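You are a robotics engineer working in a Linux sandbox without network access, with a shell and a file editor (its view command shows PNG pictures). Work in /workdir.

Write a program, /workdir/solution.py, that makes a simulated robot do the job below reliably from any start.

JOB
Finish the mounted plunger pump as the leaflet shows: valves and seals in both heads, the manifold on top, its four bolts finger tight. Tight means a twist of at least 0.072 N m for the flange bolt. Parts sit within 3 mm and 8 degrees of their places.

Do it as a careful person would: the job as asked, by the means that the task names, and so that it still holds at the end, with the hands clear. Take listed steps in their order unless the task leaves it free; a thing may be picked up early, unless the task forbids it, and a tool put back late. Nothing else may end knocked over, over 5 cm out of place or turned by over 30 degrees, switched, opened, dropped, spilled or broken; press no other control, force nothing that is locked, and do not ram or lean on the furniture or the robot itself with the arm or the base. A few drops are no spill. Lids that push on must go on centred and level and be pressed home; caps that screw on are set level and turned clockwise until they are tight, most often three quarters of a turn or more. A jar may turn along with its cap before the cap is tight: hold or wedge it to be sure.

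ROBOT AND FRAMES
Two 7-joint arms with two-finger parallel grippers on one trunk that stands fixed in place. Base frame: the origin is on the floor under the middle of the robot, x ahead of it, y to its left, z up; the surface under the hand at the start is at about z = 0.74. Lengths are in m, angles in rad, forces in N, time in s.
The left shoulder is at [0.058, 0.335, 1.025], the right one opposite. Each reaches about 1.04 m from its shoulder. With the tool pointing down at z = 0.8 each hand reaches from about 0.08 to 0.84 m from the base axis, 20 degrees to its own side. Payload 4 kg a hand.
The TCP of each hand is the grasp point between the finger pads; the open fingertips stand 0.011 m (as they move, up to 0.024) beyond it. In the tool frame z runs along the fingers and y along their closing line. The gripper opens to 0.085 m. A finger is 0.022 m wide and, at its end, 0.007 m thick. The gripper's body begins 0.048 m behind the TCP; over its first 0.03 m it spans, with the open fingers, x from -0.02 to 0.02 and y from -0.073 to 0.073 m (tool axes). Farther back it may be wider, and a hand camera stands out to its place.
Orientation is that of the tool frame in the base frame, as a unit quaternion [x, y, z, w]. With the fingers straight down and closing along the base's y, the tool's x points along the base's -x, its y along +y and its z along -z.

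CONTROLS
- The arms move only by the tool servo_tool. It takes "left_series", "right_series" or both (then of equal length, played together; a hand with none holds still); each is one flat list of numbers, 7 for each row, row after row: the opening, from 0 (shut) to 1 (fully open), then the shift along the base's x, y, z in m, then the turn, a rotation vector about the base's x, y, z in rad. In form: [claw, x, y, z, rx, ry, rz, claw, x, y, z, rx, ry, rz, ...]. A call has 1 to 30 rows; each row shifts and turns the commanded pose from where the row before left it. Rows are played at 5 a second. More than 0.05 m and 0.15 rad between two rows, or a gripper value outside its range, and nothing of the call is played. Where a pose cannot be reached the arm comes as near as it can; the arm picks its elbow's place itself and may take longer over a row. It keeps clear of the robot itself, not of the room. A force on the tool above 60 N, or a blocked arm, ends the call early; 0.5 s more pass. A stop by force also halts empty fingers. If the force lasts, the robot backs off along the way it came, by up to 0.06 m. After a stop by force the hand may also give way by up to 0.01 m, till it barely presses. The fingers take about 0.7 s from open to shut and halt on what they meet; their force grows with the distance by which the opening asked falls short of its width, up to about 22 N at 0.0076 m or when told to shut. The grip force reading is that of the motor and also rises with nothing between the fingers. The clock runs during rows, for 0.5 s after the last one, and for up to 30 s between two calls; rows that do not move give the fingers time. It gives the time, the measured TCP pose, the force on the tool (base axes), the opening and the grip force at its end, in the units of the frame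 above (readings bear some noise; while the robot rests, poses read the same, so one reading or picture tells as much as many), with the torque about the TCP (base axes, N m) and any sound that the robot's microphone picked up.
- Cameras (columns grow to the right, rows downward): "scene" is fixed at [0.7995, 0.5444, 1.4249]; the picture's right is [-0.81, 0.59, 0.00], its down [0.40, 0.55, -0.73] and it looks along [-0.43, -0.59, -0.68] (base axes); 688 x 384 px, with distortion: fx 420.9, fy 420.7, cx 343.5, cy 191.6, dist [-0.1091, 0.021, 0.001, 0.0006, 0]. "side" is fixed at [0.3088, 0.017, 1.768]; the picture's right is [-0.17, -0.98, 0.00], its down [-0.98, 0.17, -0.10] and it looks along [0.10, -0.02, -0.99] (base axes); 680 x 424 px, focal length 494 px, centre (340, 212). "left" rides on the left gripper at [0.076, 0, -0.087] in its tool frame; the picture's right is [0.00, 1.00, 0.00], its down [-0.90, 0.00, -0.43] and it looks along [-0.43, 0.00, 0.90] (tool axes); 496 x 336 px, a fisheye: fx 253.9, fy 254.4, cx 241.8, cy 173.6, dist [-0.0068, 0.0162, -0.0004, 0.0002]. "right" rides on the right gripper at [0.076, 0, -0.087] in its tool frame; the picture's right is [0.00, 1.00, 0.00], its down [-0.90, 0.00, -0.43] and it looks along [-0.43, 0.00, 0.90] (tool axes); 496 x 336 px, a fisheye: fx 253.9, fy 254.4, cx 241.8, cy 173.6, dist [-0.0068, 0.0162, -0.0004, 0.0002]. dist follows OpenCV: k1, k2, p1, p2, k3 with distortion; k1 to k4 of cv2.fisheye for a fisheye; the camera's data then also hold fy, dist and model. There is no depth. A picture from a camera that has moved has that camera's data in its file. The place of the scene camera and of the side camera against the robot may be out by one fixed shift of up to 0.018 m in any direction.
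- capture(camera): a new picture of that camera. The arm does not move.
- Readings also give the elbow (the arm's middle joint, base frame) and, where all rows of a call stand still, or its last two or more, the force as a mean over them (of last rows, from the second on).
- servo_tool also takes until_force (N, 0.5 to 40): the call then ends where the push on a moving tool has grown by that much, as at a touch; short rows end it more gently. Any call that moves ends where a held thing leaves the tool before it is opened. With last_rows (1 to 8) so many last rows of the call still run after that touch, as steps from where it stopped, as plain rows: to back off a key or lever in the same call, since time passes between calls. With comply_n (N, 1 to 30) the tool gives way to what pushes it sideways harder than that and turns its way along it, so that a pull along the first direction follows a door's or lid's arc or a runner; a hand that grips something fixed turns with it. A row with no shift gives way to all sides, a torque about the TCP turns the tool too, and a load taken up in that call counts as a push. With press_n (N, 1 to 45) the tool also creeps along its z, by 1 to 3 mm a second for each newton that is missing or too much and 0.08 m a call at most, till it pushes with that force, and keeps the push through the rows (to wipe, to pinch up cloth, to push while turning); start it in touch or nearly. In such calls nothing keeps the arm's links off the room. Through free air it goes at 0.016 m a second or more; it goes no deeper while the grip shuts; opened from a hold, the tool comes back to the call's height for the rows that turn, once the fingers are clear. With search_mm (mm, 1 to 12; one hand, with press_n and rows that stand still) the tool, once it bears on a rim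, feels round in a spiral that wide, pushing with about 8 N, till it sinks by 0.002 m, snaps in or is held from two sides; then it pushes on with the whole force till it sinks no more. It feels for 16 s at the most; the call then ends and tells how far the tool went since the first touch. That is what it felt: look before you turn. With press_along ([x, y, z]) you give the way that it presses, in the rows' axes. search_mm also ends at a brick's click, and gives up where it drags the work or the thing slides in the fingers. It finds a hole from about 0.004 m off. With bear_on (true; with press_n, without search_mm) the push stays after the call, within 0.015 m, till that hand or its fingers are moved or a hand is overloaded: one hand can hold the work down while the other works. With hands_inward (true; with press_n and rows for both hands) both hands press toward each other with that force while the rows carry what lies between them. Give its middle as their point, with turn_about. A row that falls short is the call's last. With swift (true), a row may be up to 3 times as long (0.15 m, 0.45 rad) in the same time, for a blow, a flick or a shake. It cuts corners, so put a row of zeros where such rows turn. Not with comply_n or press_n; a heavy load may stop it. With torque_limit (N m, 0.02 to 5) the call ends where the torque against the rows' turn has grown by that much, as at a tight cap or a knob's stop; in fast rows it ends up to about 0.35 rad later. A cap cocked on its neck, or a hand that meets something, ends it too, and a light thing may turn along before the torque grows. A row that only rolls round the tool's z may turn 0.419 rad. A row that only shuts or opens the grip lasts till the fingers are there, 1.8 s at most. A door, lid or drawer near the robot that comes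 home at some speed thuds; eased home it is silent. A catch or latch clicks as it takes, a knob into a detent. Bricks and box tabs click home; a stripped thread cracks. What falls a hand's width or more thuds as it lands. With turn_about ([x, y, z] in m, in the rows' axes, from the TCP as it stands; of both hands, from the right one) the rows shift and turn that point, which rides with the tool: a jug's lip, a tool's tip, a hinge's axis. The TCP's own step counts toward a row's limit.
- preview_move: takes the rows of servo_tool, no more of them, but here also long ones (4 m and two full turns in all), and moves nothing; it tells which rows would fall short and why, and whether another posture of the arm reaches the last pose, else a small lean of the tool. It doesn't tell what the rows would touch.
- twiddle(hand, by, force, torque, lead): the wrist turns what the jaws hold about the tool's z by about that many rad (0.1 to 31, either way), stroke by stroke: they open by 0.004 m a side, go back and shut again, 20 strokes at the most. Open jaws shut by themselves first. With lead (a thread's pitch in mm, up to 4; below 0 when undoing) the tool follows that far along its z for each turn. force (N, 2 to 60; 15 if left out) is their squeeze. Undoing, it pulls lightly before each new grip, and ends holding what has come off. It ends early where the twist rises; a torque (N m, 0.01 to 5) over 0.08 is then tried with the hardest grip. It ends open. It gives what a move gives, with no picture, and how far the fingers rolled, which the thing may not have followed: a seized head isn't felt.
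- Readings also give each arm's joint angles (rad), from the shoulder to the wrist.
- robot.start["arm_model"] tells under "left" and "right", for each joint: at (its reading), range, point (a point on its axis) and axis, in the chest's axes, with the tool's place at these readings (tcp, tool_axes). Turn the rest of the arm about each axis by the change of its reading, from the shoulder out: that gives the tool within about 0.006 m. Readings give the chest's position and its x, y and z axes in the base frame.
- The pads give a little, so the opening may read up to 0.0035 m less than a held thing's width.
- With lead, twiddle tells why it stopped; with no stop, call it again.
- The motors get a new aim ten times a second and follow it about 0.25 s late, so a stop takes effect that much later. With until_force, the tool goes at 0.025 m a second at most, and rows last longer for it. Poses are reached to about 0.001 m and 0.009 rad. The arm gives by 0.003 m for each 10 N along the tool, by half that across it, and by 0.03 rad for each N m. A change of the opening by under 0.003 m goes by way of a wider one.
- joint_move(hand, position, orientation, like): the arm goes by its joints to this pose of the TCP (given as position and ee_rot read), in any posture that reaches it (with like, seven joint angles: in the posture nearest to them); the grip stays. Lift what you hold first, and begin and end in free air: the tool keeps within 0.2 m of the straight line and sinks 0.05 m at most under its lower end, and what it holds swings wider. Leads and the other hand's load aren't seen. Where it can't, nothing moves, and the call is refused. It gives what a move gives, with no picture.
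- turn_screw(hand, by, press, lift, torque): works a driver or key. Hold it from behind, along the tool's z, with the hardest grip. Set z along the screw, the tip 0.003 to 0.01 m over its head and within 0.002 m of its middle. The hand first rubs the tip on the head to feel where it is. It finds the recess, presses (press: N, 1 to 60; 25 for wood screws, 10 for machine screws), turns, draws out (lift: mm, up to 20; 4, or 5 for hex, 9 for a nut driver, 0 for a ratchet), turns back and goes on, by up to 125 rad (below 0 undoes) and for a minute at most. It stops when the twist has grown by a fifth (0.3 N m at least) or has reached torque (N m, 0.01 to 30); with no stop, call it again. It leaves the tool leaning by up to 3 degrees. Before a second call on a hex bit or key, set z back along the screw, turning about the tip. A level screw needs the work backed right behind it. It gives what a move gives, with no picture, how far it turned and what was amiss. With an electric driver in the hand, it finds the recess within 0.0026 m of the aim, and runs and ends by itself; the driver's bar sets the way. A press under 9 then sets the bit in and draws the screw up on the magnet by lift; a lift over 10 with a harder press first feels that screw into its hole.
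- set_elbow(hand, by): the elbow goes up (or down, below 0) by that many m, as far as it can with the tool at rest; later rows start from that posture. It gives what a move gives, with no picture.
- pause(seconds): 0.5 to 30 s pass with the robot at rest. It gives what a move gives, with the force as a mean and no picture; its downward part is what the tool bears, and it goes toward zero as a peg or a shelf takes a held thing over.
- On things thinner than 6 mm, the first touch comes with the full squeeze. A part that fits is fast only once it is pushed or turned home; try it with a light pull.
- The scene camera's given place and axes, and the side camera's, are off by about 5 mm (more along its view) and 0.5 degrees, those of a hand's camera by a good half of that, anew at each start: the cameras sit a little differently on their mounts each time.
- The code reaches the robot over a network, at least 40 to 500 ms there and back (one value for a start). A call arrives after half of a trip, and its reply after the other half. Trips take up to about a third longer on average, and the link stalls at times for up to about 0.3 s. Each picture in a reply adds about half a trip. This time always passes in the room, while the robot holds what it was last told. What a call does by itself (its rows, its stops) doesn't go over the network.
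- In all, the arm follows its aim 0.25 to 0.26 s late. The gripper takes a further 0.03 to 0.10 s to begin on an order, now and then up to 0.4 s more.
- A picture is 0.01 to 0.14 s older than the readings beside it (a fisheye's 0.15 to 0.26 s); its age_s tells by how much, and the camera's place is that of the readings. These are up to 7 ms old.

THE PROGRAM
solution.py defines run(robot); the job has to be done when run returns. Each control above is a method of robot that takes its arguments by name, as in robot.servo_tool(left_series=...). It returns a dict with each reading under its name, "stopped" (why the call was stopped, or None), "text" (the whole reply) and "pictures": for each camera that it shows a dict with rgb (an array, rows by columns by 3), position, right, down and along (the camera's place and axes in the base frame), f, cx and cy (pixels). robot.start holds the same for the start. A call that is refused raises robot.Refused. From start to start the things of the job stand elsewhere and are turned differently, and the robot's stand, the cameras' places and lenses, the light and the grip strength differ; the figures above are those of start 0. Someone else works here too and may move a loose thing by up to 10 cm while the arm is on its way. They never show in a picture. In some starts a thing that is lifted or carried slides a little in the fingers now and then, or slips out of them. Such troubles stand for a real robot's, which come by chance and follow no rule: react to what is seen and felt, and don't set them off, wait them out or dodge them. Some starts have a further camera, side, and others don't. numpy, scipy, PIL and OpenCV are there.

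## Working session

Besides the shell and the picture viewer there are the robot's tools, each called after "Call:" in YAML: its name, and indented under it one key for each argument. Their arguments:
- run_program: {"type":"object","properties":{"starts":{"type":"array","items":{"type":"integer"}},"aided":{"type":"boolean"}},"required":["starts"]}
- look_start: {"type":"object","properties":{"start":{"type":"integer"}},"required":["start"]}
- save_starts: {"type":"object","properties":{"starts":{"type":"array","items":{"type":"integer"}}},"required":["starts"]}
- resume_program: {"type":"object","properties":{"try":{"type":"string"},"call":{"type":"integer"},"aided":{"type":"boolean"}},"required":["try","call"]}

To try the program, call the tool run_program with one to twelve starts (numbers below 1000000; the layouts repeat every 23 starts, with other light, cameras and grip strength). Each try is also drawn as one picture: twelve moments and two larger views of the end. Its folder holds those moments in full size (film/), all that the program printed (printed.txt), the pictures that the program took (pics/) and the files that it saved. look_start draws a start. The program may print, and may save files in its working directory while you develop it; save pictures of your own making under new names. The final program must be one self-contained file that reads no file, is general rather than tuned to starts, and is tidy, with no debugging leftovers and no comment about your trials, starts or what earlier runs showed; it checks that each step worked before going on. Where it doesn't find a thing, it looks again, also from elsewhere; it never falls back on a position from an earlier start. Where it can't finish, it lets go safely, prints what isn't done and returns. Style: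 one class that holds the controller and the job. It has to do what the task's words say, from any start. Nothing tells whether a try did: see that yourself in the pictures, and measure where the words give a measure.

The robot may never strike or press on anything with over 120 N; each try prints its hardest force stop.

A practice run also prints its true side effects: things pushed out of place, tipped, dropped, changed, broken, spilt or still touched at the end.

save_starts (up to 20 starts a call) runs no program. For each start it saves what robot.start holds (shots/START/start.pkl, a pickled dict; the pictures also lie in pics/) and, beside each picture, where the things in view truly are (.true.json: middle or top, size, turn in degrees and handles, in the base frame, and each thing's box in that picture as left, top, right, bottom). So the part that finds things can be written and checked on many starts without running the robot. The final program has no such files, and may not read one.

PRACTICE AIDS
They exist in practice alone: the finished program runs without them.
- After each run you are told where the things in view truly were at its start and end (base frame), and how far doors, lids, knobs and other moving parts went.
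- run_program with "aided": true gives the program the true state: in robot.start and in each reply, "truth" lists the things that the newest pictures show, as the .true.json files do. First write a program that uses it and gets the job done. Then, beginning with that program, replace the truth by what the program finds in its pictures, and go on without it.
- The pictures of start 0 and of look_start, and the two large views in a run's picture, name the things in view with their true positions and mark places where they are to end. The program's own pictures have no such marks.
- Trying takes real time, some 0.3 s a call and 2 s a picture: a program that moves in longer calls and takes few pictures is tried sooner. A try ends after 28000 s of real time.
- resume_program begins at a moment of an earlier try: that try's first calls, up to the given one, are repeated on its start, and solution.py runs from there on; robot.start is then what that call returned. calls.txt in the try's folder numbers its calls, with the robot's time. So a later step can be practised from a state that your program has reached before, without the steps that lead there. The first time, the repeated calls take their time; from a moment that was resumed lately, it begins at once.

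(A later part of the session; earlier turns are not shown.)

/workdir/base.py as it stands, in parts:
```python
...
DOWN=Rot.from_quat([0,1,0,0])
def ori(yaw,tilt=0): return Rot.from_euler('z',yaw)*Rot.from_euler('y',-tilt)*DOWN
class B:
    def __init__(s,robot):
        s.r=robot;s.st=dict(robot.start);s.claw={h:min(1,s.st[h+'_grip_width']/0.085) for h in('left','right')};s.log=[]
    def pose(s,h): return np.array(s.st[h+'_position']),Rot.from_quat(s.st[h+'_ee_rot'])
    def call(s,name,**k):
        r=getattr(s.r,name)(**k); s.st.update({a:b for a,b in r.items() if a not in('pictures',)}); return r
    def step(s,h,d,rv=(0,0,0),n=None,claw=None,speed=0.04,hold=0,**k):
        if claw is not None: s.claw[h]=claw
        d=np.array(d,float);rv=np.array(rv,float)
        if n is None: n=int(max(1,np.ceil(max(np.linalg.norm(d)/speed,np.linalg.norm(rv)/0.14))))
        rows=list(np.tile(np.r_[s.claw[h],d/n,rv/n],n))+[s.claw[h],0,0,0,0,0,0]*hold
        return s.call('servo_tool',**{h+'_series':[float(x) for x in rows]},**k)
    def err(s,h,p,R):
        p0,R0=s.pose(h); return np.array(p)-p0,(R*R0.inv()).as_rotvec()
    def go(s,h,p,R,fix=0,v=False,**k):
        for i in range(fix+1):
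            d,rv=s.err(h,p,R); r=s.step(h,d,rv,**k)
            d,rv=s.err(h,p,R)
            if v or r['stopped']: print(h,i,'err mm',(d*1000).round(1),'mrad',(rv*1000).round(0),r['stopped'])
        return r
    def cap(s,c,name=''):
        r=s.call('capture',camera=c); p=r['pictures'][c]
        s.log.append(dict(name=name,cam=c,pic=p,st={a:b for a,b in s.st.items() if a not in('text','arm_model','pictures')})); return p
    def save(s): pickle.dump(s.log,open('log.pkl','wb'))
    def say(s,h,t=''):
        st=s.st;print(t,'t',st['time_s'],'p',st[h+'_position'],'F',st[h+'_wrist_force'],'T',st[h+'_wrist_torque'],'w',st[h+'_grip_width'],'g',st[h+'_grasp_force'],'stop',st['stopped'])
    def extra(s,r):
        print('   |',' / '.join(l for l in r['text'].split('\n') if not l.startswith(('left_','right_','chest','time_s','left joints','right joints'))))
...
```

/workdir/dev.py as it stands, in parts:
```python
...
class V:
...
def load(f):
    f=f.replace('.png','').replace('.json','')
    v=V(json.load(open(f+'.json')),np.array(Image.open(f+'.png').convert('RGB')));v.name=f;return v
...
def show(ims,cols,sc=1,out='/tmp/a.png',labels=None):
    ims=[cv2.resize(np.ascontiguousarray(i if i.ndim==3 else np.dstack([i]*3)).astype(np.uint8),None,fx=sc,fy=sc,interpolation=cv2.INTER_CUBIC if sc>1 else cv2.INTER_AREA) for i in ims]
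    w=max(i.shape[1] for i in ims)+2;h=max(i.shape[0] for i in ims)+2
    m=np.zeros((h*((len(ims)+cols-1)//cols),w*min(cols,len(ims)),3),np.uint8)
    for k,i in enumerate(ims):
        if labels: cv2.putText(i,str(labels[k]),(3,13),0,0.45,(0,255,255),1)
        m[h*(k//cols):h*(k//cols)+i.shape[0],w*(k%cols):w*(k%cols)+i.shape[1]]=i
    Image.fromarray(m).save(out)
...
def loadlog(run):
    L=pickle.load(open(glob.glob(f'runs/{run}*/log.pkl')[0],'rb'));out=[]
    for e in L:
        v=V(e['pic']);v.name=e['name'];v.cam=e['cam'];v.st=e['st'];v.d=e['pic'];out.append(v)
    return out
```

View /tmp/a.png

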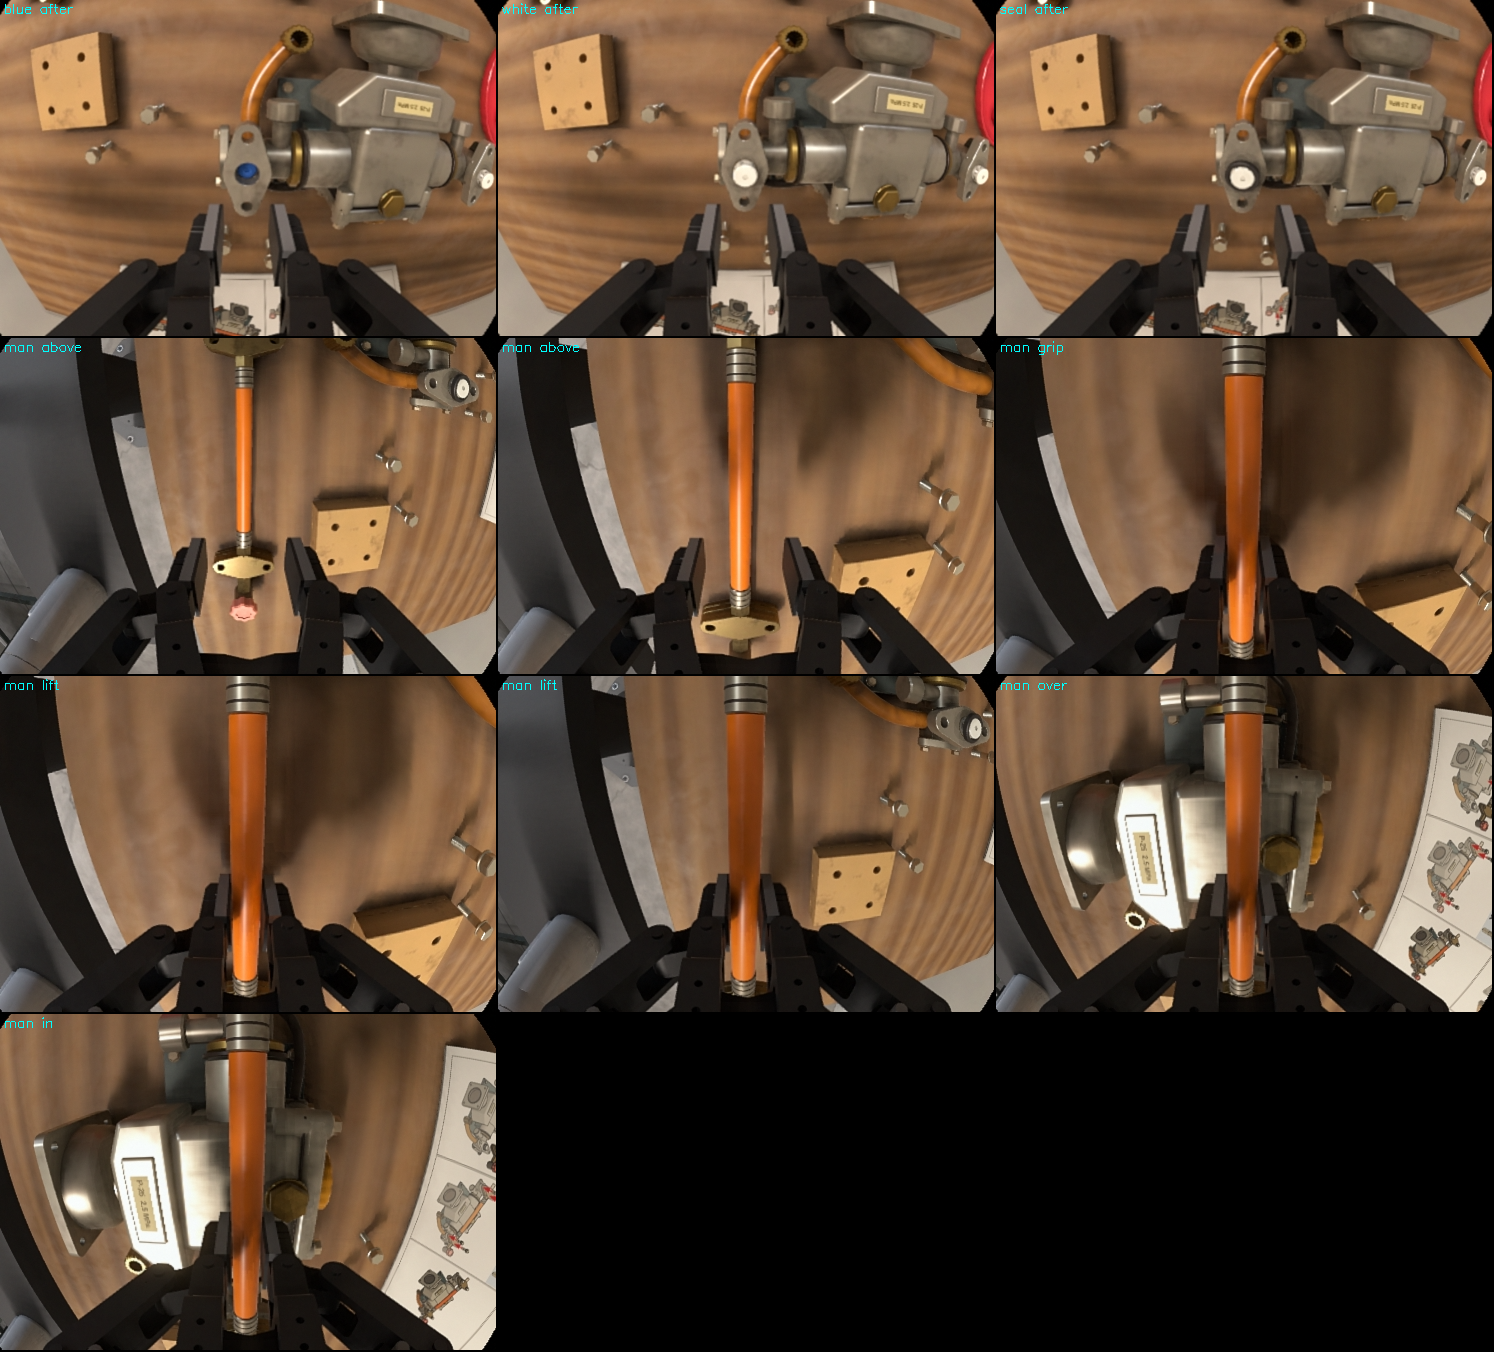

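```bash
cd /workdir; python3 - <<'E'
from dev import *
L=loadlog('004')
for i in (0,1,2,3,4,11,20,21,22,23,24):
    v=L[i];h=v.cam;R=Rot.from_quat(v.st[h+'_ee_rot']).as_matrix()
    print(h,round(np.arctan2(-R[1,0],-R[0,0]),2),v.st[h+'_joint angles'],v.st[h+'_elbow'])
# camera in tool frame
for h in('left','right'):
    ps=[];Rs=[]
    for v in L:
        if v.cam==h:
            R=Rot.from_quat(v.st[h+'_ee_rot']).as_matrix();ps.append(R.T@(v.p-v.st[h+'_position']));Rs.append(R.T@v.R)
    print(np.mean(ps,0),np.std(ps,0));print(np.mean(Rs,0).round(4))
E
cat > t.py <<'E'
PUMP={0.4895:(525,50),0.4671:(675,0),0.5189:(625,-50),0.4401:(525,350),0.449:(575,-100),0.477:(525,0),0.4648:(625,0),0.468:(625,0),0.4856:(575,0),0.4259:(525,50),0.4205:(575,-50),0.4359:(525,-100),0.488:(625,0),0.4942:(525,-50),0.4996:(625,50),0.4154:(625,100),0.4381:(525,50),0.5497:(625,100),0.4703:(625,-50),0.4645:(575,0),0.4291:(575,100),0.5312:(575,-100),0.503:(625,100)}
def run(robot):
    b=B(robot)
    x0=robot.start['left_position'][0]
    P=np.array(PUMP[min(PUMP,key=lambda k:abs(k-x0))])/1000
    SH={'left':np.array([0.06,0.33,1.0247]),'right':np.array([0.06,-0.33,1.0247])};SG={'left':1,'right':-1}
    def reach(h,p,R): return np.linalg.norm(np.array(p)-R.apply([0,0,0.3095])-SH[h])<0.715
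    def both(t):
        rows={};n=1;E={}
        for h,(p,R) in t.items():
            E[h]=b.err(h,p,R);n=max(n,int(np.ceil(max(np.linalg.norm(E[h][0])/0.048,np.linalg.norm(E[h][1])/0.145))))
        for h in t: rows[h+'_series']=[float(x) for x in list(np.tile(np.r_[1,E[h][0]/n,E[h][1]/n],n))+[1,0,0,0,0,0,0]]
        r=b.call('servo_tool',**rows)
        for h,(p,R) in t.items():
            d,rv=b.err(h,p,R)
            if np.linalg.norm(d)>0.004 or np.linalg.norm(rv)>0.03: print('short',h,p,d.round(3),rv.round(2));b.extra(r)
    def fit(h,p,R):
        p=np.array(p,float)
        while not reach(h,p,R): p[:2]+=0.01*(SH[h]-p)[:2]/np.linalg.norm((SH[h]-p)[:2])
        return p,R
    for (x,y) in ((P[0]-0.13,(0.13,-0.33)),(P[0]-0.13,(0.33,-0.13)),(min(P[0]+0.05,0.63),(0.33,-0.13)),(min(P[0]+0.05,0.63),(0.13,-0.33))):
        both({h:fit(h,[x,P[1]+yy,0.98],DOWN) for h,yy in zip(('left','right'),y)})
        for h in SG: b.cap(h,'survey')
    for h,o in(('left','right'),('right','left')):
        T=np.r_[P+[0,SG[h]*0.121],0.821]
        if np.linalg.norm((T-SH[h])[:2])>0.69: continue
        both({o:([0.40,SG[o]*0.45+P[1]*0.5,1.0],DOWN),h:fit(h,[0.5,T[1],0.98],DOWN)})
        for yaw,tilt,dist,back in((0,0,.05,.03),(0,0.35,.06,.05),(-SG[h]*1.5,0,.05,.04),(-SG[h]*1.5,-0.35,.06,.02),(-SG[h]*0.75,0,.12,.03)):
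            R=ori(yaw,tilt);p=T-R.apply([back,0,dist])
            both({h:fit(h,p,R)});b.cap(h,'cal')
        both({h:fit(h,[0.5,T[1],0.98],DOWN)})
    b.save()
E
cat base.py t.py > solution.py
```

```text
right 0.0 [0.171, 0.876, -0.595, 1.248, 0.487, 1.157, 2.354] [0.3775, -0.2826, 1.2973]
right -0.8 [0.197, 0.778, -0.41, 1.374, 0.332, 1.061, 1.674] [0.3492, -0.2779, 1.3271]
right -1.57 [0.279, 0.677, -0.229, 1.532, 0.171, 0.951, 1.012] [0.3155, -0.2646, 1.3541]
right -2.29 [0.443, 0.613, -0.044, 1.63, 0.031, 0.899, 0.347] [0.2791, -0.2297, 1.3686]
right -1.57 [0.279, 0.675, -0.237, 1.534, 0.185, 0.951, 0.993] [0.3121, -0.2652, 1.3513]
right 0.8 [0.173, 0.944, -0.778, 1.22, 0.648, 1.223, 2.993] [0.3952, -0.2784, 1.2738]
left 0.0 [-0.141, 0.892, -0.853, 1.401, 0.693, 1.166, 2.339] [0.3759, 0.3825, 1.2922]
left 0.8 [-0.147, 0.771, -0.677, 1.508, 0.532, 1.051, 1.682] [0.3459, 0.3765, 1.3276]
left 1.57 [-0.084, 0.654, -0.489, 1.656, 0.368, 0.922, 1.031] [0.3112, 0.3592, 1.3596]
left 2.31 [0.068, 0.565, -0.295, 1.761, 0.209, 0.845, 0.375] [0.283, 0.323, 1.3772]
left 1.2 [-0.126, 0.71, -0.578, 1.583, 0.442, 0.979, 1.356] [0.3319, 0.3727, 1.3477]
[ 0.07645142 -0.00041615 -0.08644209] [0.00050062 0.00042322 0.00027858]
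[[-9.000e-04 -9.028e-01 -4.300e-01]
 [ 1.000e+00 -3.000e-04 -1.400e-03]
 [ 1.200e-03 -4.300e-01  9.028e-01]]
[ 0.07596379 -0.00049976 -0.0866327 ] [0.00023223 0.00050127 0.0002815 ]
[[-9.000e-04 -9.028e-01 -4.300e-01]
 [ 1.000e+00 -6.000e-04 -7.000e-04]
 [ 3.000e-04 -4.300e-01  9.028e-01]]
```

Call:
run_program:
  starts: [1,2,3,8,14,17]
  aided: true

```text
start 1: the program ran to its end; ended at 39 s after 36 calls; force stops 0; side effects: none; picture: runs/007_start1/film.png
truly, at the start (base frame, m): blue suction valve middle [0.772, 0.237, 0.75], turned -48.0 degrees; white delivery valve middle [0.787, 0.336, 0.75], turned 95.0 degrees; black port seal middle [0.592, 0.308, 0.753], turned -75.0 degrees; blue suction valve middle [0.409, 0.047, 0.75], turned -2.0 degrees; white delivery valve middle [0.563, -0.063, 0.75], turned -93.0 degrees; black port seal middle [0.58, 0.353, 0.753], turned -75.0 degrees; delivery manifold middle [0.488, -0.001, 0.764], turned -91.0 degrees; flange bolt middle [0.555, -0.187, 0.761], turned 48.0 degrees; flange bolt middle [0.417, -0.058, 0.761], turned -97.0 degrees; flange bolt middle [0.612, -0.181, 0.761], turned -111.0 degrees; flange bolt middle [0.571, -0.101, 0.761], turned -90.0 degrees; red valve dish middle [0.548, 0.32, 0.746], turned -75.0 degrees; drilled bolt block middle [0.605, -0.3, 0.754], turned -90.0 degrees
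truly, at the end (base frame, m): blue suction valve middle [0.772, 0.237, 0.75], turned -48.0 degrees; white delivery valve middle [0.787, 0.336, 0.75], turned 95.0 degrees; black port seal middle [0.592, 0.308, 0.753], turned -75.0 degrees; blue suction valve middle [0.409, 0.047, 0.75], turned -2.0 degrees; white delivery valve middle [0.563, -0.063, 0.75], turned -93.0 degrees; black port seal middle [0.58, 0.353, 0.753], turned -75.0 degrees; delivery manifold middle [0.488, -0.001, 0.764], turned -91.0 degrees; flange bolt middle [0.555, -0.187, 0.761], turned 48.0 degrees; flange bolt middle [0.417, -0.058, 0.761], turned -97.0 degrees; flange bolt middle [0.612, -0.181, 0.761], turned -111.0 degrees; flange bolt middle [0.571, -0.101, 0.761], turned -90.0 degrees; drilled bolt block middle [0.605, -0.3, 0.754], turned -90.0 degrees; red valve dish middle [0.548, 0.32, 0.746], turned -75.0 degrees
short left [0.67782949 0.0811002  0.871     ] [-0.01  -0.019 -0.009] [ 0.12  0.12 -0.64]
   | left hand out of reach, approached as far as the arm can: row 7 (row 7: joint 7 at its end (1 is at the shoulder); short by 0.004 m and 0.105 rad)
short left [0.6592267  0.08919484 0.87050441] [-0.028 -0.009 -0.009] [ 0.44  0.25 -0.6 ]
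   | left hand out of reach, approached as far as the arm can: row 1 (row 1: joint 7 at its end (1 is at the shoulder); short by 0.005 m and 0.122 rad)
short left [0.69695067 0.10055084 0.941     ] [0.01  0.001 0.058] [0.05 0.14 0.12]
   | left hand out of reach, approached as far as the arm can: row 1 (row 1: joint 7 at its end (1 is at the shoulder); short by 0.028 m and 0.087 rad)
short right [ 0.67782949 -0.0811002   0.871     ] [-0.008  0.017 -0.01 ] [-0.11  0.12  0.62]
   | right hand out of reach, approached as far as the arm can: row 7 (row 7: joint 7 at its end (1 is at the shoulder); short by 0.003 m and 0.087 rad)
short right [ 0.6592267  -0.08919484  0.87050441] [-0.027  0.009 -0.011] [-0.44  0.26  0.59]
   | right hand out of reach, approached as far as the arm can: row 1 (row 1: joint 7 at its end (1 is at the shoulder); short by 0.005 m and 0.122 rad)
short right [ 0.69695067 -0.10055084  0.941     ] [ 0.01  -0.002  0.057] [-0.06  0.15 -0.12]
   | right hand out of reach, approached as far as the arm can: row 1 (row 1: joint 7 at its end (1 is at the shoulder); short by 0.027 m and 0.087 rad)

start 2: the program ran to its end; ended at 43 s after 36 calls; force stops 0; side effects: none; picture: runs/007_start2/film.png
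truly, at the start (base frame, m): blue suction valve middle [0.628, 0.112, 0.75], turned -169.0 degrees; white delivery valve middle [0.508, 0.217, 0.75], turned -25.0 degrees; black port seal middle [0.672, 0.246, 0.753], turned -101.0 degrees; blue suction valve middle [0.525, 0.015, 0.75], turned 45.0 degrees; white delivery valve middle [0.551, 0.083, 0.75], turned -24.0 degrees; black port seal middle [0.68, 0.291, 0.753], turned -101.0 degrees; delivery manifold middle [0.408, -0.111, 0.764], turned 80.0 degrees; flange bolt middle [0.724, -0.328, 0.761], turned 110.0 degrees; flange bolt middle [0.593, -0.234, 0.761], turned 152.0 degrees; flange bolt middle [0.627, -0.234, 0.761], turned -97.0 degrees; flange bolt middle [0.411, -0.321, 0.761], turned 61.0 degrees; drilled bolt block middle [0.555, -0.35, 0.754], turned -90.0 degrees; red valve dish middle [0.637, 0.276, 0.746], turned -101.0 degrees; pump leaflet middle [0.874, -0.015, 0.873], turned -85.0 degrees
truly, at the end (base frame, m): blue suction valve middle [0.628, 0.112, 0.75], turned -169.0 degrees; white delivery valve middle [0.508, 0.217, 0.75], turned -25.0 degrees; black port seal middle [0.672, 0.246, 0.753], turned -101.0 degrees; blue suction valve middle [0.525, 0.015, 0.75], turned 45.0 degrees; white delivery valve middle [0.551, 0.083, 0.75], turned -24.0 degrees; black port seal middle [0.68, 0.291, 0.753], turned -101.0 degrees; delivery manifold middle [0.408, -0.111, 0.764], turned 80.0 degrees; flange bolt middle [0.724, -0.328, 0.761], turned 110.0 degrees; flange bolt middle [0.593, -0.234, 0.761], turned 152.0 degrees; flange bolt middle [0.627, -0.234, 0.761], turned -97.0 degrees; flange bolt middle [0.411, -0.321, 0.761], turned 61.0 degrees; drilled bolt block middle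 [0.555, -0.35, 0.754], turned -90.0 degrees; red valve dish middle [0.637, 0.276, 0.746], turned -101.0 degrees; pump leaflet middle [0.874, -0.015, 0.873], turned -85.0 degrees
short left [0.62782949 0.0311002  0.871     ] [-0.007 -0.013 -0.008] [ 0.09  0.09 -0.46]
   | left hand out of reach, approached as far as the arm can: row 8 (row 8: joint 7 at its end (1 is at the shoulder); short by 0.002 m and 0.07 rad)
short left [0.61893146 0.03638777 0.87050441] [-0.016 -0.007 -0.008] [ 0.42  0.2  -0.44]
   | left hand out of reach, approached as far as the arm can: row 1 (row 1: joint 7 at its end (1 is at the shoulder); short by 0.004 m and 0.122 rad)
short right [ 0.62782949 -0.1311002   0.871     ] [-0.009  0.013 -0.008] [-0.1   0.1   0.51]
   | right hand out of reach, approached as far as the arm can: row 8 (row 8: joint 7 at its end (1 is at the shoulder); short by 0.004 m and 0.122 rad)
short right [ 0.62778431 -0.13173728  0.87050441] [-0.009  0.012 -0.008] [-0.43  0.21  0.48]
   | right hand out of reach, approached as far as the arm can: row 1 (row 1: joint 7 at its end (1 is at the shoulder); short by 0.003 m and 0.122 rad)

start 3: the program ran to its end; ended at 34 s after 24 calls; force stops 0; side effects: none; picture: runs/007_start3/film.png
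truly, at the start (base frame, m): blue suction valve middle [0.274, 0.634, 0.75], turned -33.0 degrees; white delivery valve middle [0.267, 0.559, 0.75], turned -122.0 degrees; black port seal middle [0.487, 0.632, 0.753], turned -87.0 degrees; blue suction valve middle [0.519, 0.524, 0.75], turned 0.0 degrees; white delivery valve middle [0.616, 0.597, 0.75], turned 105.0 degrees; black port seal middle [0.485, 0.677, 0.753], turned -87.0 degrees; delivery manifold middle [0.344, 0.33, 0.764], turned -103.0 degrees; flange bolt middle [0.371, 0.019, 0.761], turned -166.0 degrees; flange bolt middle [0.602, 0.041, 0.761], turned -55.0 degrees; flange bolt middle [0.566, 0.136, 0.761], turned 158.0 degrees; flange bolt middle [0.467, 0.215, 0.761], turned 124.0 degrees; drilled bolt block middle [0.455, 0.05, 0.754], turned -90.0 degrees; red valve dish middle [0.446, 0.653, 0.746], turned -87.0 degrees; pump leaflet middle [0.776, 0.455, 0.873], turned -93.0 degrees
truly, at the end (base frame, m): blue suction valve middle [0.274, 0.634, 0.75], turned -33.0 degrees; white delivery valve middle [0.267, 0.559, 0.75], turned -122.0 degrees; black port seal middle [0.487, 0.632, 0.753], turned -87.0 degrees; blue suction valve middle [0.519, 0.524, 0.75], turned 0.0 degrees; white delivery valve middle [0.616, 0.597, 0.75], turned 105.0 degrees; black port seal middle [0.485, 0.677, 0.753], turned -87.0 degrees; delivery manifold middle [0.344, 0.33, 0.764], turned -103.0 degrees; flange bolt middle [0.371, 0.019, 0.761], turned -166.0 degrees; flange bolt middle [0.602, 0.041, 0.761], turned -55.0 degrees; flange bolt middle [0.566, 0.136, 0.761], turned 158.0 degrees; flange bolt middle [0.467, 0.215, 0.761], turned 124.0 degrees; red valve dish middle [0.446, 0.653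, 0.746], turned -87.0 degrees; pump leaflet middle [0.776, 0.455, 0.873], turned -93.0 degrees; drilled bolt block middle [0.455, 0.05, 0.754], turned -90.0 degrees

start 8: the program ran to its end; ended at 39 s after 36 calls; force stops 0; side effects: none; picture: runs/007_start8/film.png
truly, at the start (base frame, m): blue suction valve middle [0.609, 0.42, 0.75], turned 60.0 degrees; white delivery valve middle [0.506, 0.215, 0.753], turned 166.0 degrees; black port seal middle [0.541, 0.263, 0.753], turned -87.0 degrees; blue suction valve middle [0.632, 0.196, 0.75], turned 59.0 degrees; white delivery valve middle [0.434, 0.133, 0.75], turned 55.0 degrees; black port seal middle [0.539, 0.309, 0.753], turned -87.0 degrees; delivery manifold middle [0.349, -0.048, 0.764], turned 87.0 degrees; flange bolt middle [0.581, -0.244, 0.761], turned -68.0 degrees; flange bolt middle [0.546, -0.154, 0.761], turned 13.0 degrees; flange bolt middle [0.627, -0.087, 0.761], turned 120.0 degrees; flange bolt middle [0.701, -0.311, 0.761], turned 4.0 degrees; red valve dish middle [0.5, 0.284, 0.746], turned -87.0 degrees; drilled bolt block middle [0.505, -0.3, 0.754], turned -90.0 degrees; pump leaflet middle [0.796, 0.095, 0.873], turned -89.0 degrees
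truly, at the end (base frame, m): blue suction valve middle [0.609, 0.42, 0.75], turned 60.0 degrees; white delivery valve middle [0.506, 0.215, 0.753], turned 166.0 degrees; black port seal middle [0.541, 0.263, 0.753], turned -87.0 degrees; blue suction valve middle [0.632, 0.196, 0.75], turned 59.0 degrees; white delivery valve middle [0.434, 0.133, 0.75], turned 55.0 degrees; black port seal middle [0.539, 0.309, 0.753], turned -87.0 degrees; delivery manifold middle [0.349, -0.048, 0.764], turned 87.0 degrees; flange bolt middle [0.581, -0.244, 0.761], turned -68.0 degrees; flange bolt middle [0.546, -0.154, 0.761], turned 13.0 degrees; flange bolt middle [0.627, -0.087, 0.761], turned 120.0 degrees; flange bolt middle [0.701, -0.311, 0.761], turned 4.0 degrees; drilled bolt block middle [0.505, -0.3, 0.754], turned -90.0 degrees; red valve dish middle [0.5, 0.284, 0.746], turned -87.0 degrees; pump leaflet middle [0.796, 0.095, 0.873], turned -89.0 degrees
short left [0.625 0.13  0.98 ] [ 0.004 -0.001 -0.002] [ 0.  0. -0.]
   | 
short right [ 0.625 -0.33   0.98 ] [ 0.004  0.002 -0.002] [ 0.  0. -0.]
   | 
short left [0.57782949 0.0811002  0.871     ] [-0.006 -0.009 -0.005] [ 0.06  0.06 -0.33]
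   | left hand out of reach, approached as far as the arm can: row 9 (row 9: joint 7 at its end (1 is at the shoulder); short by 0.002 m and 0.07 rad)
short left [0.57778431 0.08173728 0.87050441] [-0.006 -0.008 -0.005] [ 0.4   0.14 -0.32]
   | left hand out of reach, approached as far as the arm can: row 1 (row 1: joint 7 at its end (1 is at the shoulder); short by 0.003 m and 0.14 rad)
short left [0.4, np.float64(0.45), 1.0] [-0.001  0.003 -0.003] [0. 0. 0.]
   | 
short right [ 0.57782949 -0.0811002   0.871     ] [-0.006  0.007 -0.005] [-0.06  0.06  0.33]
   | right hand out of reach, approached as far as the arm can: row 9 (row 9: joint 7 at its end (1 is at the shoulder); short by 0.002 m and 0.07 rad)
short right [ 0.57778431 -0.08173728  0.87050441] [-0.006  0.006 -0.005] [-0.4   0.14  0.32]
   | right hand out of reach, approached as far as the arm can: row 1 (row 1: joint 7 at its end (1 is at the shoulder); short by 0.002 m and 0.14 rad)

start 14: the program ran to its end; ended at 33 s after 36 calls; force stops 0; side effects: none; picture: runs/007_start14/film.png
truly, at the start (base frame, m): blue suction valve middle [0.404, 0.152, 0.75], turned -95.0 degrees; white delivery valve middle [0.757, 0.314, 0.75], turned -154.0 degrees; black port seal middle [0.513, 0.341, 0.753], turned -104.0 degrees; blue suction valve middle [0.716, 0.21, 0.75], turned 106.0 degrees; white delivery valve middle [0.612, 0.252, 0.75], turned -33.0 degrees; black port seal middle [0.524, 0.386, 0.753], turned -104.0 degrees; delivery manifold middle [0.568, -0.085, 0.764], turned -171.0 degrees; flange bolt middle [0.476, -0.216, 0.761], turned -45.0 degrees; flange bolt middle [0.75, -0.207, 0.761], turned 17.0 degrees; flange bolt middle [0.456, -0.325, 0.761],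 turned -129.0 degrees; flange bolt middle [0.462, -0.277, 0.761], turned 4.0 degrees; red valve dish middle [0.48, 0.373, 0.746], turned -104.0 degrees; drilled bolt block middle [0.555, -0.25, 0.754], turned -90.0 degrees
truly, at the end (base frame, m): blue suction valve middle [0.404, 0.152, 0.75], turned -95.0 degrees; white delivery valve middle [0.757, 0.314, 0.75], turned -154.0 degrees; black port seal middle [0.513, 0.341, 0.753], turned -104.0 degrees; blue suction valve middle [0.716, 0.21, 0.75], turned 106.0 degrees; white delivery valve middle [0.612, 0.252, 0.75], turned -33.0 degrees; black port seal middle [0.524, 0.386, 0.753], turned -104.0 degrees; delivery manifold middle [0.568, -0.085, 0.764], turned -171.0 degrees; flange bolt middle [0.476, -0.216, 0.761], turned -45.0 degrees; flange bolt middle [0.75, -0.207, 0.761], turned 17.0 degrees; flange bolt middle [0.456, -0.325, 0.761], turned -129.0 degrees; flange bolt middle [0.462, -0.277, 0.761], turned 4.0 degrees; red valve dish middle [0.48, 0.373, 0.746], turned -104.0 degrees; drilled bolt block middle [0.555, -0.25, 0.754], turned -90.0 degrees; pump leaflet middle [0.886, 0.069, 0.873], turned -95.0 degrees
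short left [0.62782949 0.1311002  0.871     ] [-0.008 -0.016 -0.005] [ 0.09  0.09 -0.5 ]
   | left hand out of reach, approached as far as the arm can: row 8 (row 8: joint 7 at its end (1 is at the shoulder); short by 0.004 m and 0.105 rad)
short left [0.62778431 0.13173728 0.87050441] [-0.008 -0.015 -0.006] [ 0.42  0.2  -0.49]
   | left hand out of reach, approached as far as the arm can: row 1 (row 1: joint 7 at its end (1 is at the shoulder); short by 0.003 m and 0.14 rad)
short right [ 0.62782949 -0.0311002   0.871     ] [-0.008  0.012 -0.006] [-0.08  0.09  0.48]
   | right hand out of reach, approached as far as the arm can: row 8 (row 8: joint 7 at its end (1 is at the shoulder); short by 0.003 m and 0.07 rad)
short right [ 0.61893146 -0.03638777  0.87050441] [-0.016  0.007 -0.007] [-0.41  0.19  0.45]
   | right hand out of reach, approached as far as the arm can: row 1 (row 1: joint 7 at its end (1 is at the shoulder); short by 0.004 m and 0.122 rad)

start 17: the program ran to its end; ended at 37 s after 36 calls; force stops 0; side effects: none; picture: runs/007_start17/film.png
truly, at the start (base frame, m): blue suction valve middle [0.686, 0.252, 0.75], turned -103.0 degrees; white delivery valve middle [0.385, 0.399, 0.75], turned -83.0 degrees; black port seal middle [0.602, 0.365, 0.753], turned -81.0 degrees; blue suction valve middle [0.472, 0.503, 0.75], turned 1.0 degrees; white delivery valve middle [0.523, 0.439, 0.753], turned -123.0 degrees; black port seal middle [0.595, 0.41, 0.753], turned -81.0 degrees; delivery manifold middle [0.468, 0.095, 0.764], turned 119.0 degrees; flange bolt middle [0.463, -0.105, 0.761], turned 84.0 degrees; flange bolt middle [0.571, -0.114, 0.761], turned -95.0 degrees; flange bolt middle [0.679, 0.013,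 0.761], turned -156.0 degrees; flange bolt middle [0.578, -0.318, 0.761], turned 60.0 degrees; drilled bolt block middle [0.555, -0.2, 0.754], turned -90.0 degrees; red valve dish middle [0.559, 0.381, 0.746], turned -81.0 degrees; pump leaflet middle [0.836, 0.106, 0.873], turned -82.0 degrees
truly, at the end (base frame, m): blue suction valve middle [0.686, 0.252, 0.75], turned -103.0 degrees; white delivery valve middle [0.385, 0.399, 0.75], turned -83.0 degrees; black port seal middle [0.602, 0.365, 0.753], turned -81.0 degrees; blue suction valve middle [0.472, 0.503, 0.75], turned 1.0 degrees; white delivery valve middle [0.523, 0.439, 0.753], turned -123.0 degrees; black port seal middle [0.595, 0.41, 0.753], turned -81.0 degrees; delivery manifold middle [0.468, 0.095, 0.764], turned 119.0 degrees; flange bolt middle [0.463, -0.105, 0.761], turned 84.0 degrees; flange bolt middle [0.571, -0.114, 0.761], turned -95.0 degrees; flange bolt middle [0.679, 0.013, 0.761], turned -156.0 degrees; flange bolt middle [0.578, -0.318, 0.761], turned 60.0 degrees; drilled bolt block middle [0.555, -0.2, 0.754], turned -90.0 degrees; red valve dish middle [0.559, 0.381, 0.746], turned -81.0 degrees; pump leaflet middle [0.836, 0.106, 0.873], turned -82.0 degrees
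short left [0.495 0.43  0.98 ] [-0.003 -0.002  0.002] [0. 0. 0.]
   | 
short left [0.4, np.float64(0.5), 1.0] [-0.002 -0.004  0.002] [0. 0. 0.]
   | 
short right [ 0.5   -0.021  0.98 ] [ 0.003 -0.002  0.003] [0. 0. 0.]
   | 
short right [0.62782949 0.0188998  0.871     ] [-0.008  0.014 -0.009] [-0.09  0.09  0.49]
   | right hand out of reach, approached as far as the arm can: row 8 (row 8: joint 7 at its end (1 is at the shoulder); short by 0.003 m and 0.105 rad)
short right [ 0.59368738 -0.00265137  0.87050441] [-0.041 -0.007 -0.009] [-0.41  0.2   0.46]
   | right hand out of reach, approached as far as the arm can: row 1 (row 1: joint 7 at its end (1 is at the shoulder); short by 0.007 m and 0.105 rad)
```

```bash
cd /workdir; ls -l --time-style=full-iso runs/007_*/log.pkl; python3 - <<'E'
from dev import *
L=loadlog('007_start1/'[:-1]+'') if 0 else None
import pickle
def ll(s):
    out=[]
    for e in pickle.load(open(f'runs/007_start{s}/log.pkl','rb')):
        v=V(e['pic']);v.name=e['name'];out.append(v)
    return out
L=ll(1)
show([v.rgb for v in L[:8]]+[ll(14)[7].rgb],3,1.25)
E
```

```text
-rw-r--r-- 1 agent agent 9057353 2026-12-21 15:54:23.439931001 +0000 runs/007_start1/log.pkl
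-rw-r--r-- 1 agent agent 9057179 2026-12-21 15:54:42.923931001 +0000 runs/007_start14/log.pkl
-rw-r--r-- 1 agent agent 9056875 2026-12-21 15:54:18.903931001 +0000 runs/007_start17/log.pkl
-rw-r--r-- 1 agent agent 9057180 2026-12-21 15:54:24.519931001 +0000 runs/007_start2/log.pkl
-rw-r--r-- 1 agent agent 6540078 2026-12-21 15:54:36.415931001 +0000 runs/007_start3/log.pkl
-rw-r--r-- 1 agent agent 9057177 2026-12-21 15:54:23.463931001 +0000 runs/007_start8/log.pkl
```

View /tmp/a.png

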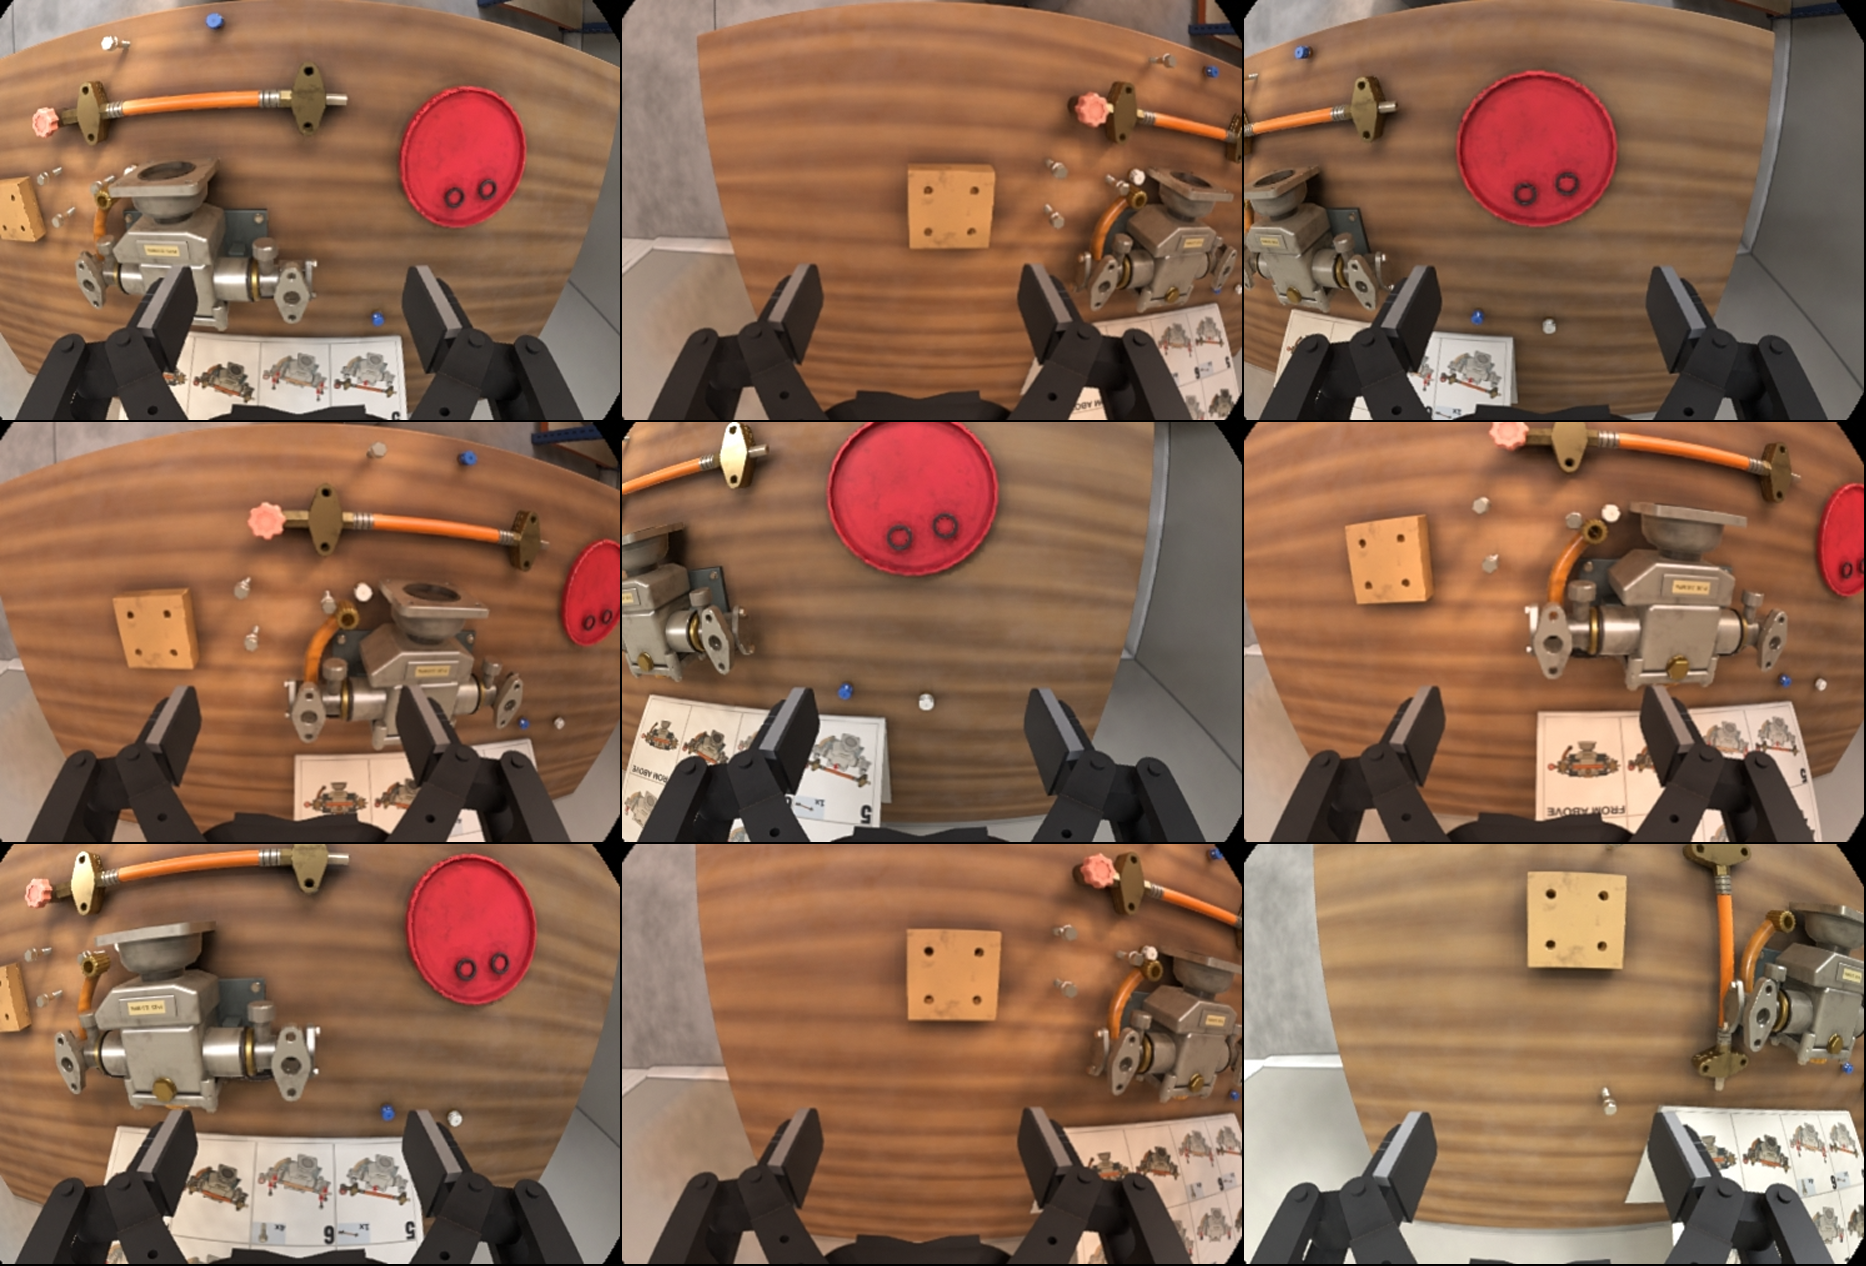

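```bash
cd /workdir; python3 - <<'E'
s=open('base.py').read()
s=s.replace("class B:","OUT=[]\ndef print(*a):\n    OUT.append(' '.join(str(x) for x in a)); open('out.txt','w').write('\\n'.join(OUT)+'\\n')\nclass B:")
s=s.replace("'stop',st['stopped'])","'stop',(st['stopped'] or '')[:18])")
s+='''    def settle(s,h,p,R,tol=0.00035,n=6):
        for i in range(n):
            s.go(h,p,R); d,rv=s.err(h,p,R)
            if np.hypot(d[0],d[1])<tol: break
        return i+1,(d*1000).round(1)
    def near(s,name,P):
        t=[t for t in s.st.get('truth',[]) if name in t['name']]
        if not t: return None
        t=min(t,key=lambda t:np.linalg.norm(np.array(t['centre'][:2])-P[:2]))
        print('     truth',name,t['centre'],'yaw',t['yaw'],'tilt',t['tilt'],t['foot_top_z']);return t
'''
open('base.py','w').write(s)
E
cat > t.py <<'E'
def run(robot):
    b=B(robot)
    var=int(abs(robot.start['pictures']['left']['age_s'])*1000+robot.start['pictures']['scene']['age_s']*1000)%4
    off=np.array([(1.5,0,0),(0,1.5,0),(-1.2,1.2,0),(0,-2,0)][var])/1000
    print('variant',var,off)
    HR=np.array([0.5253,-0.0715,0.821]);HL=np.array([0.5249,0.1706,0.821])
    h='left'
    b.go('right',[0.45,-0.4,1.0],DOWN)
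    for name,P,zt,H,yaw in(('blue',[0.551,0.2518],0.760,HL,1.2),('blue',[0.3062,0.0454],0.760,HR,0),('white',[0.3537,0.0905],0.759,HL,0),('white',[0.609,0.136],0.759,HR,.5),('seal',[0.4702,0.2903],0.756,HL,0),('seal',[0.474,0.3362],0.756,HR,0)):
        R=ori(yaw);print('==',name)
        b.go(h,P+[0.90],R,claw=0.42);b.cap(h);t=b.near(name,np.array(P))
        if t and np.linalg.norm(np.array(t['centre'][:2])-P)>0.002: P=t['centre'][:2];print('MOVED');b.go(h,P+[0.90],R)
        b.go(h,P+[0.79],R)
        b.settle(h,P+[zt+0.024-(0.008 if name!='seal' else 0.006)],R,0.0005,3)
        b.step(h,[0,0,0],claw=0);b.say(h,'grip')
        b.step(h,[0,0,0.12])
        R=ori(0.3)
        b.go(h,H+[0,0,0.06],R)
        o=off*(1 if H is HL else 0.6)
        print(b.settle(h,H+o+[0,0,0.024+0.014],R));b.cap(h,name+' over');b.near(name,H)
        r=b.step(h,[0,0,-0.016],n=16,until_force=1.2);b.say(h,'touch');b.cap(h,name+' touch');b.near(name,H)
        if b.pose(h)[0][2]>{'blue':0.851,'white':0.8562,'seal':0.849}[name]:
            r=b.step(h,[0,0,0],n=3,press_n=3,search_mm=3);b.say(h,'search');b.extra(r);b.cap(h,name+' search');b.near(name,H)
        r=b.step(h,[0,0,0],claw=b.st[h+'_grip_width']/0.085+0.1,hold=2)
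        b.step(h,[0,0,0.05]);b.cap(h,name+' after');t=b.near(name,H)
    b.go(h,[0.45,0.42,1.0],DOWN)
    h='right';print('== manifold')
    yaw=-0.084;M=np.array([0.3369,-0.1538,0.758]);ax=np.array([-np.sin(yaw),np.cos(yaw),0])
    R=ori(yaw-np.pi/2)
    G=M-0.02*ax
    b.go(h,G+[0,0,0.15],R,claw=0.5);b.cap(h,'man above');b.near('manif',G)
    b.go(h,G+[0,0,0.03],R)
    b.settle(h,[G[0],G[1],0.770],R)
    b.call('pause',seconds=2);b.say(h,'empty')
    b.step(h,[0,0,0],claw=0);b.say(h,'grip')
    b.step(h,[0,0,0.01],n=3);b.call('pause',seconds=2);b.say(h,'lifted')
    b.step(h,[0,0,0.11])
    C=(HR+HL)/2+[0,-0.02,0];R=ori(0.0016-np.pi/2)
    b.go(h,C+[0,0,0.07],R);print(b.settle(h,C+off*0.6+[0,0,0.030+0.014],R));b.cap(h,'man over');b.near('manif',C)
    r=b.step(h,[0,0,-0.02],n=20,until_force=3);b.say(h,'touch');b.cap(h,'man in');b.near('manif',C)
    r=b.step(h,[0,0,0],n=5,press_n=6);b.say(h,'press');b.extra(r);b.cap(h,'man in');b.near('manif',C)
    b.step(h,[0,0,0],claw=0.35,hold=3);b.step(h,[0,0,0.06]);b.cap(h,'man after');b.near('manif',C)
    for H in(HL,HR):
        b.go(h,H+[0.0,-0.05,0.08],ori(-1.57));b.cap(h,'man after');b.near('seal',H);b.near('white',H)
    for P,yw,H in(([0.5274,-0.2217],31,HR+[-0.027,0,0]),([0.655,-0.04],166,HR+[0.027,0,0])):
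        print('== bolt')
        yaw=np.radians((yw+30)%60-30-60);R=ori(yaw)
        b.go(h,P+[0.92],R,claw=0.35);b.cap(h);t=b.near('bolt',np.array(P))
        b.go(h,P+[0.815],R);b.settle(h,P+[0.782+0.024-0.009],R);b.cap(h,'bolt before')
        b.step(h,[0,0,0],claw=0);b.say(h,'grip');b.cap(h,'bolt grip');b.near('bolt',np.array(P))
        b.step(h,[0,0,0.14]);R=ori(-1.57)
        b.go(h,H+[0,0,0.11],R);print(b.settle(h,H+off*0.5+[0,0,0.026+0.057+0.003],R));b.cap(h,'bolt over');b.near('bolt',H)
        r=b.step(h,[0,0,-0.04],n=20,until_force=2);b.say(h,'touch');b.cap(h,'bolt in');b.near('bolt',H)
        for k in range(3):
            r=b.call('twiddle',hand=h,by=25,lead=1.25,**({'torque':0.12} if H[0]>0.53 else {}));b.say(h,'twiddle');b.extra(r);b.cap(h,'bolt tw');b.near('bolt',H)
        b.claw[h]=0.35;b.step(h,[0,0,0.07])
    b.save()
E
cat base.py t.py > solution.py
```

```text
(no output)
```

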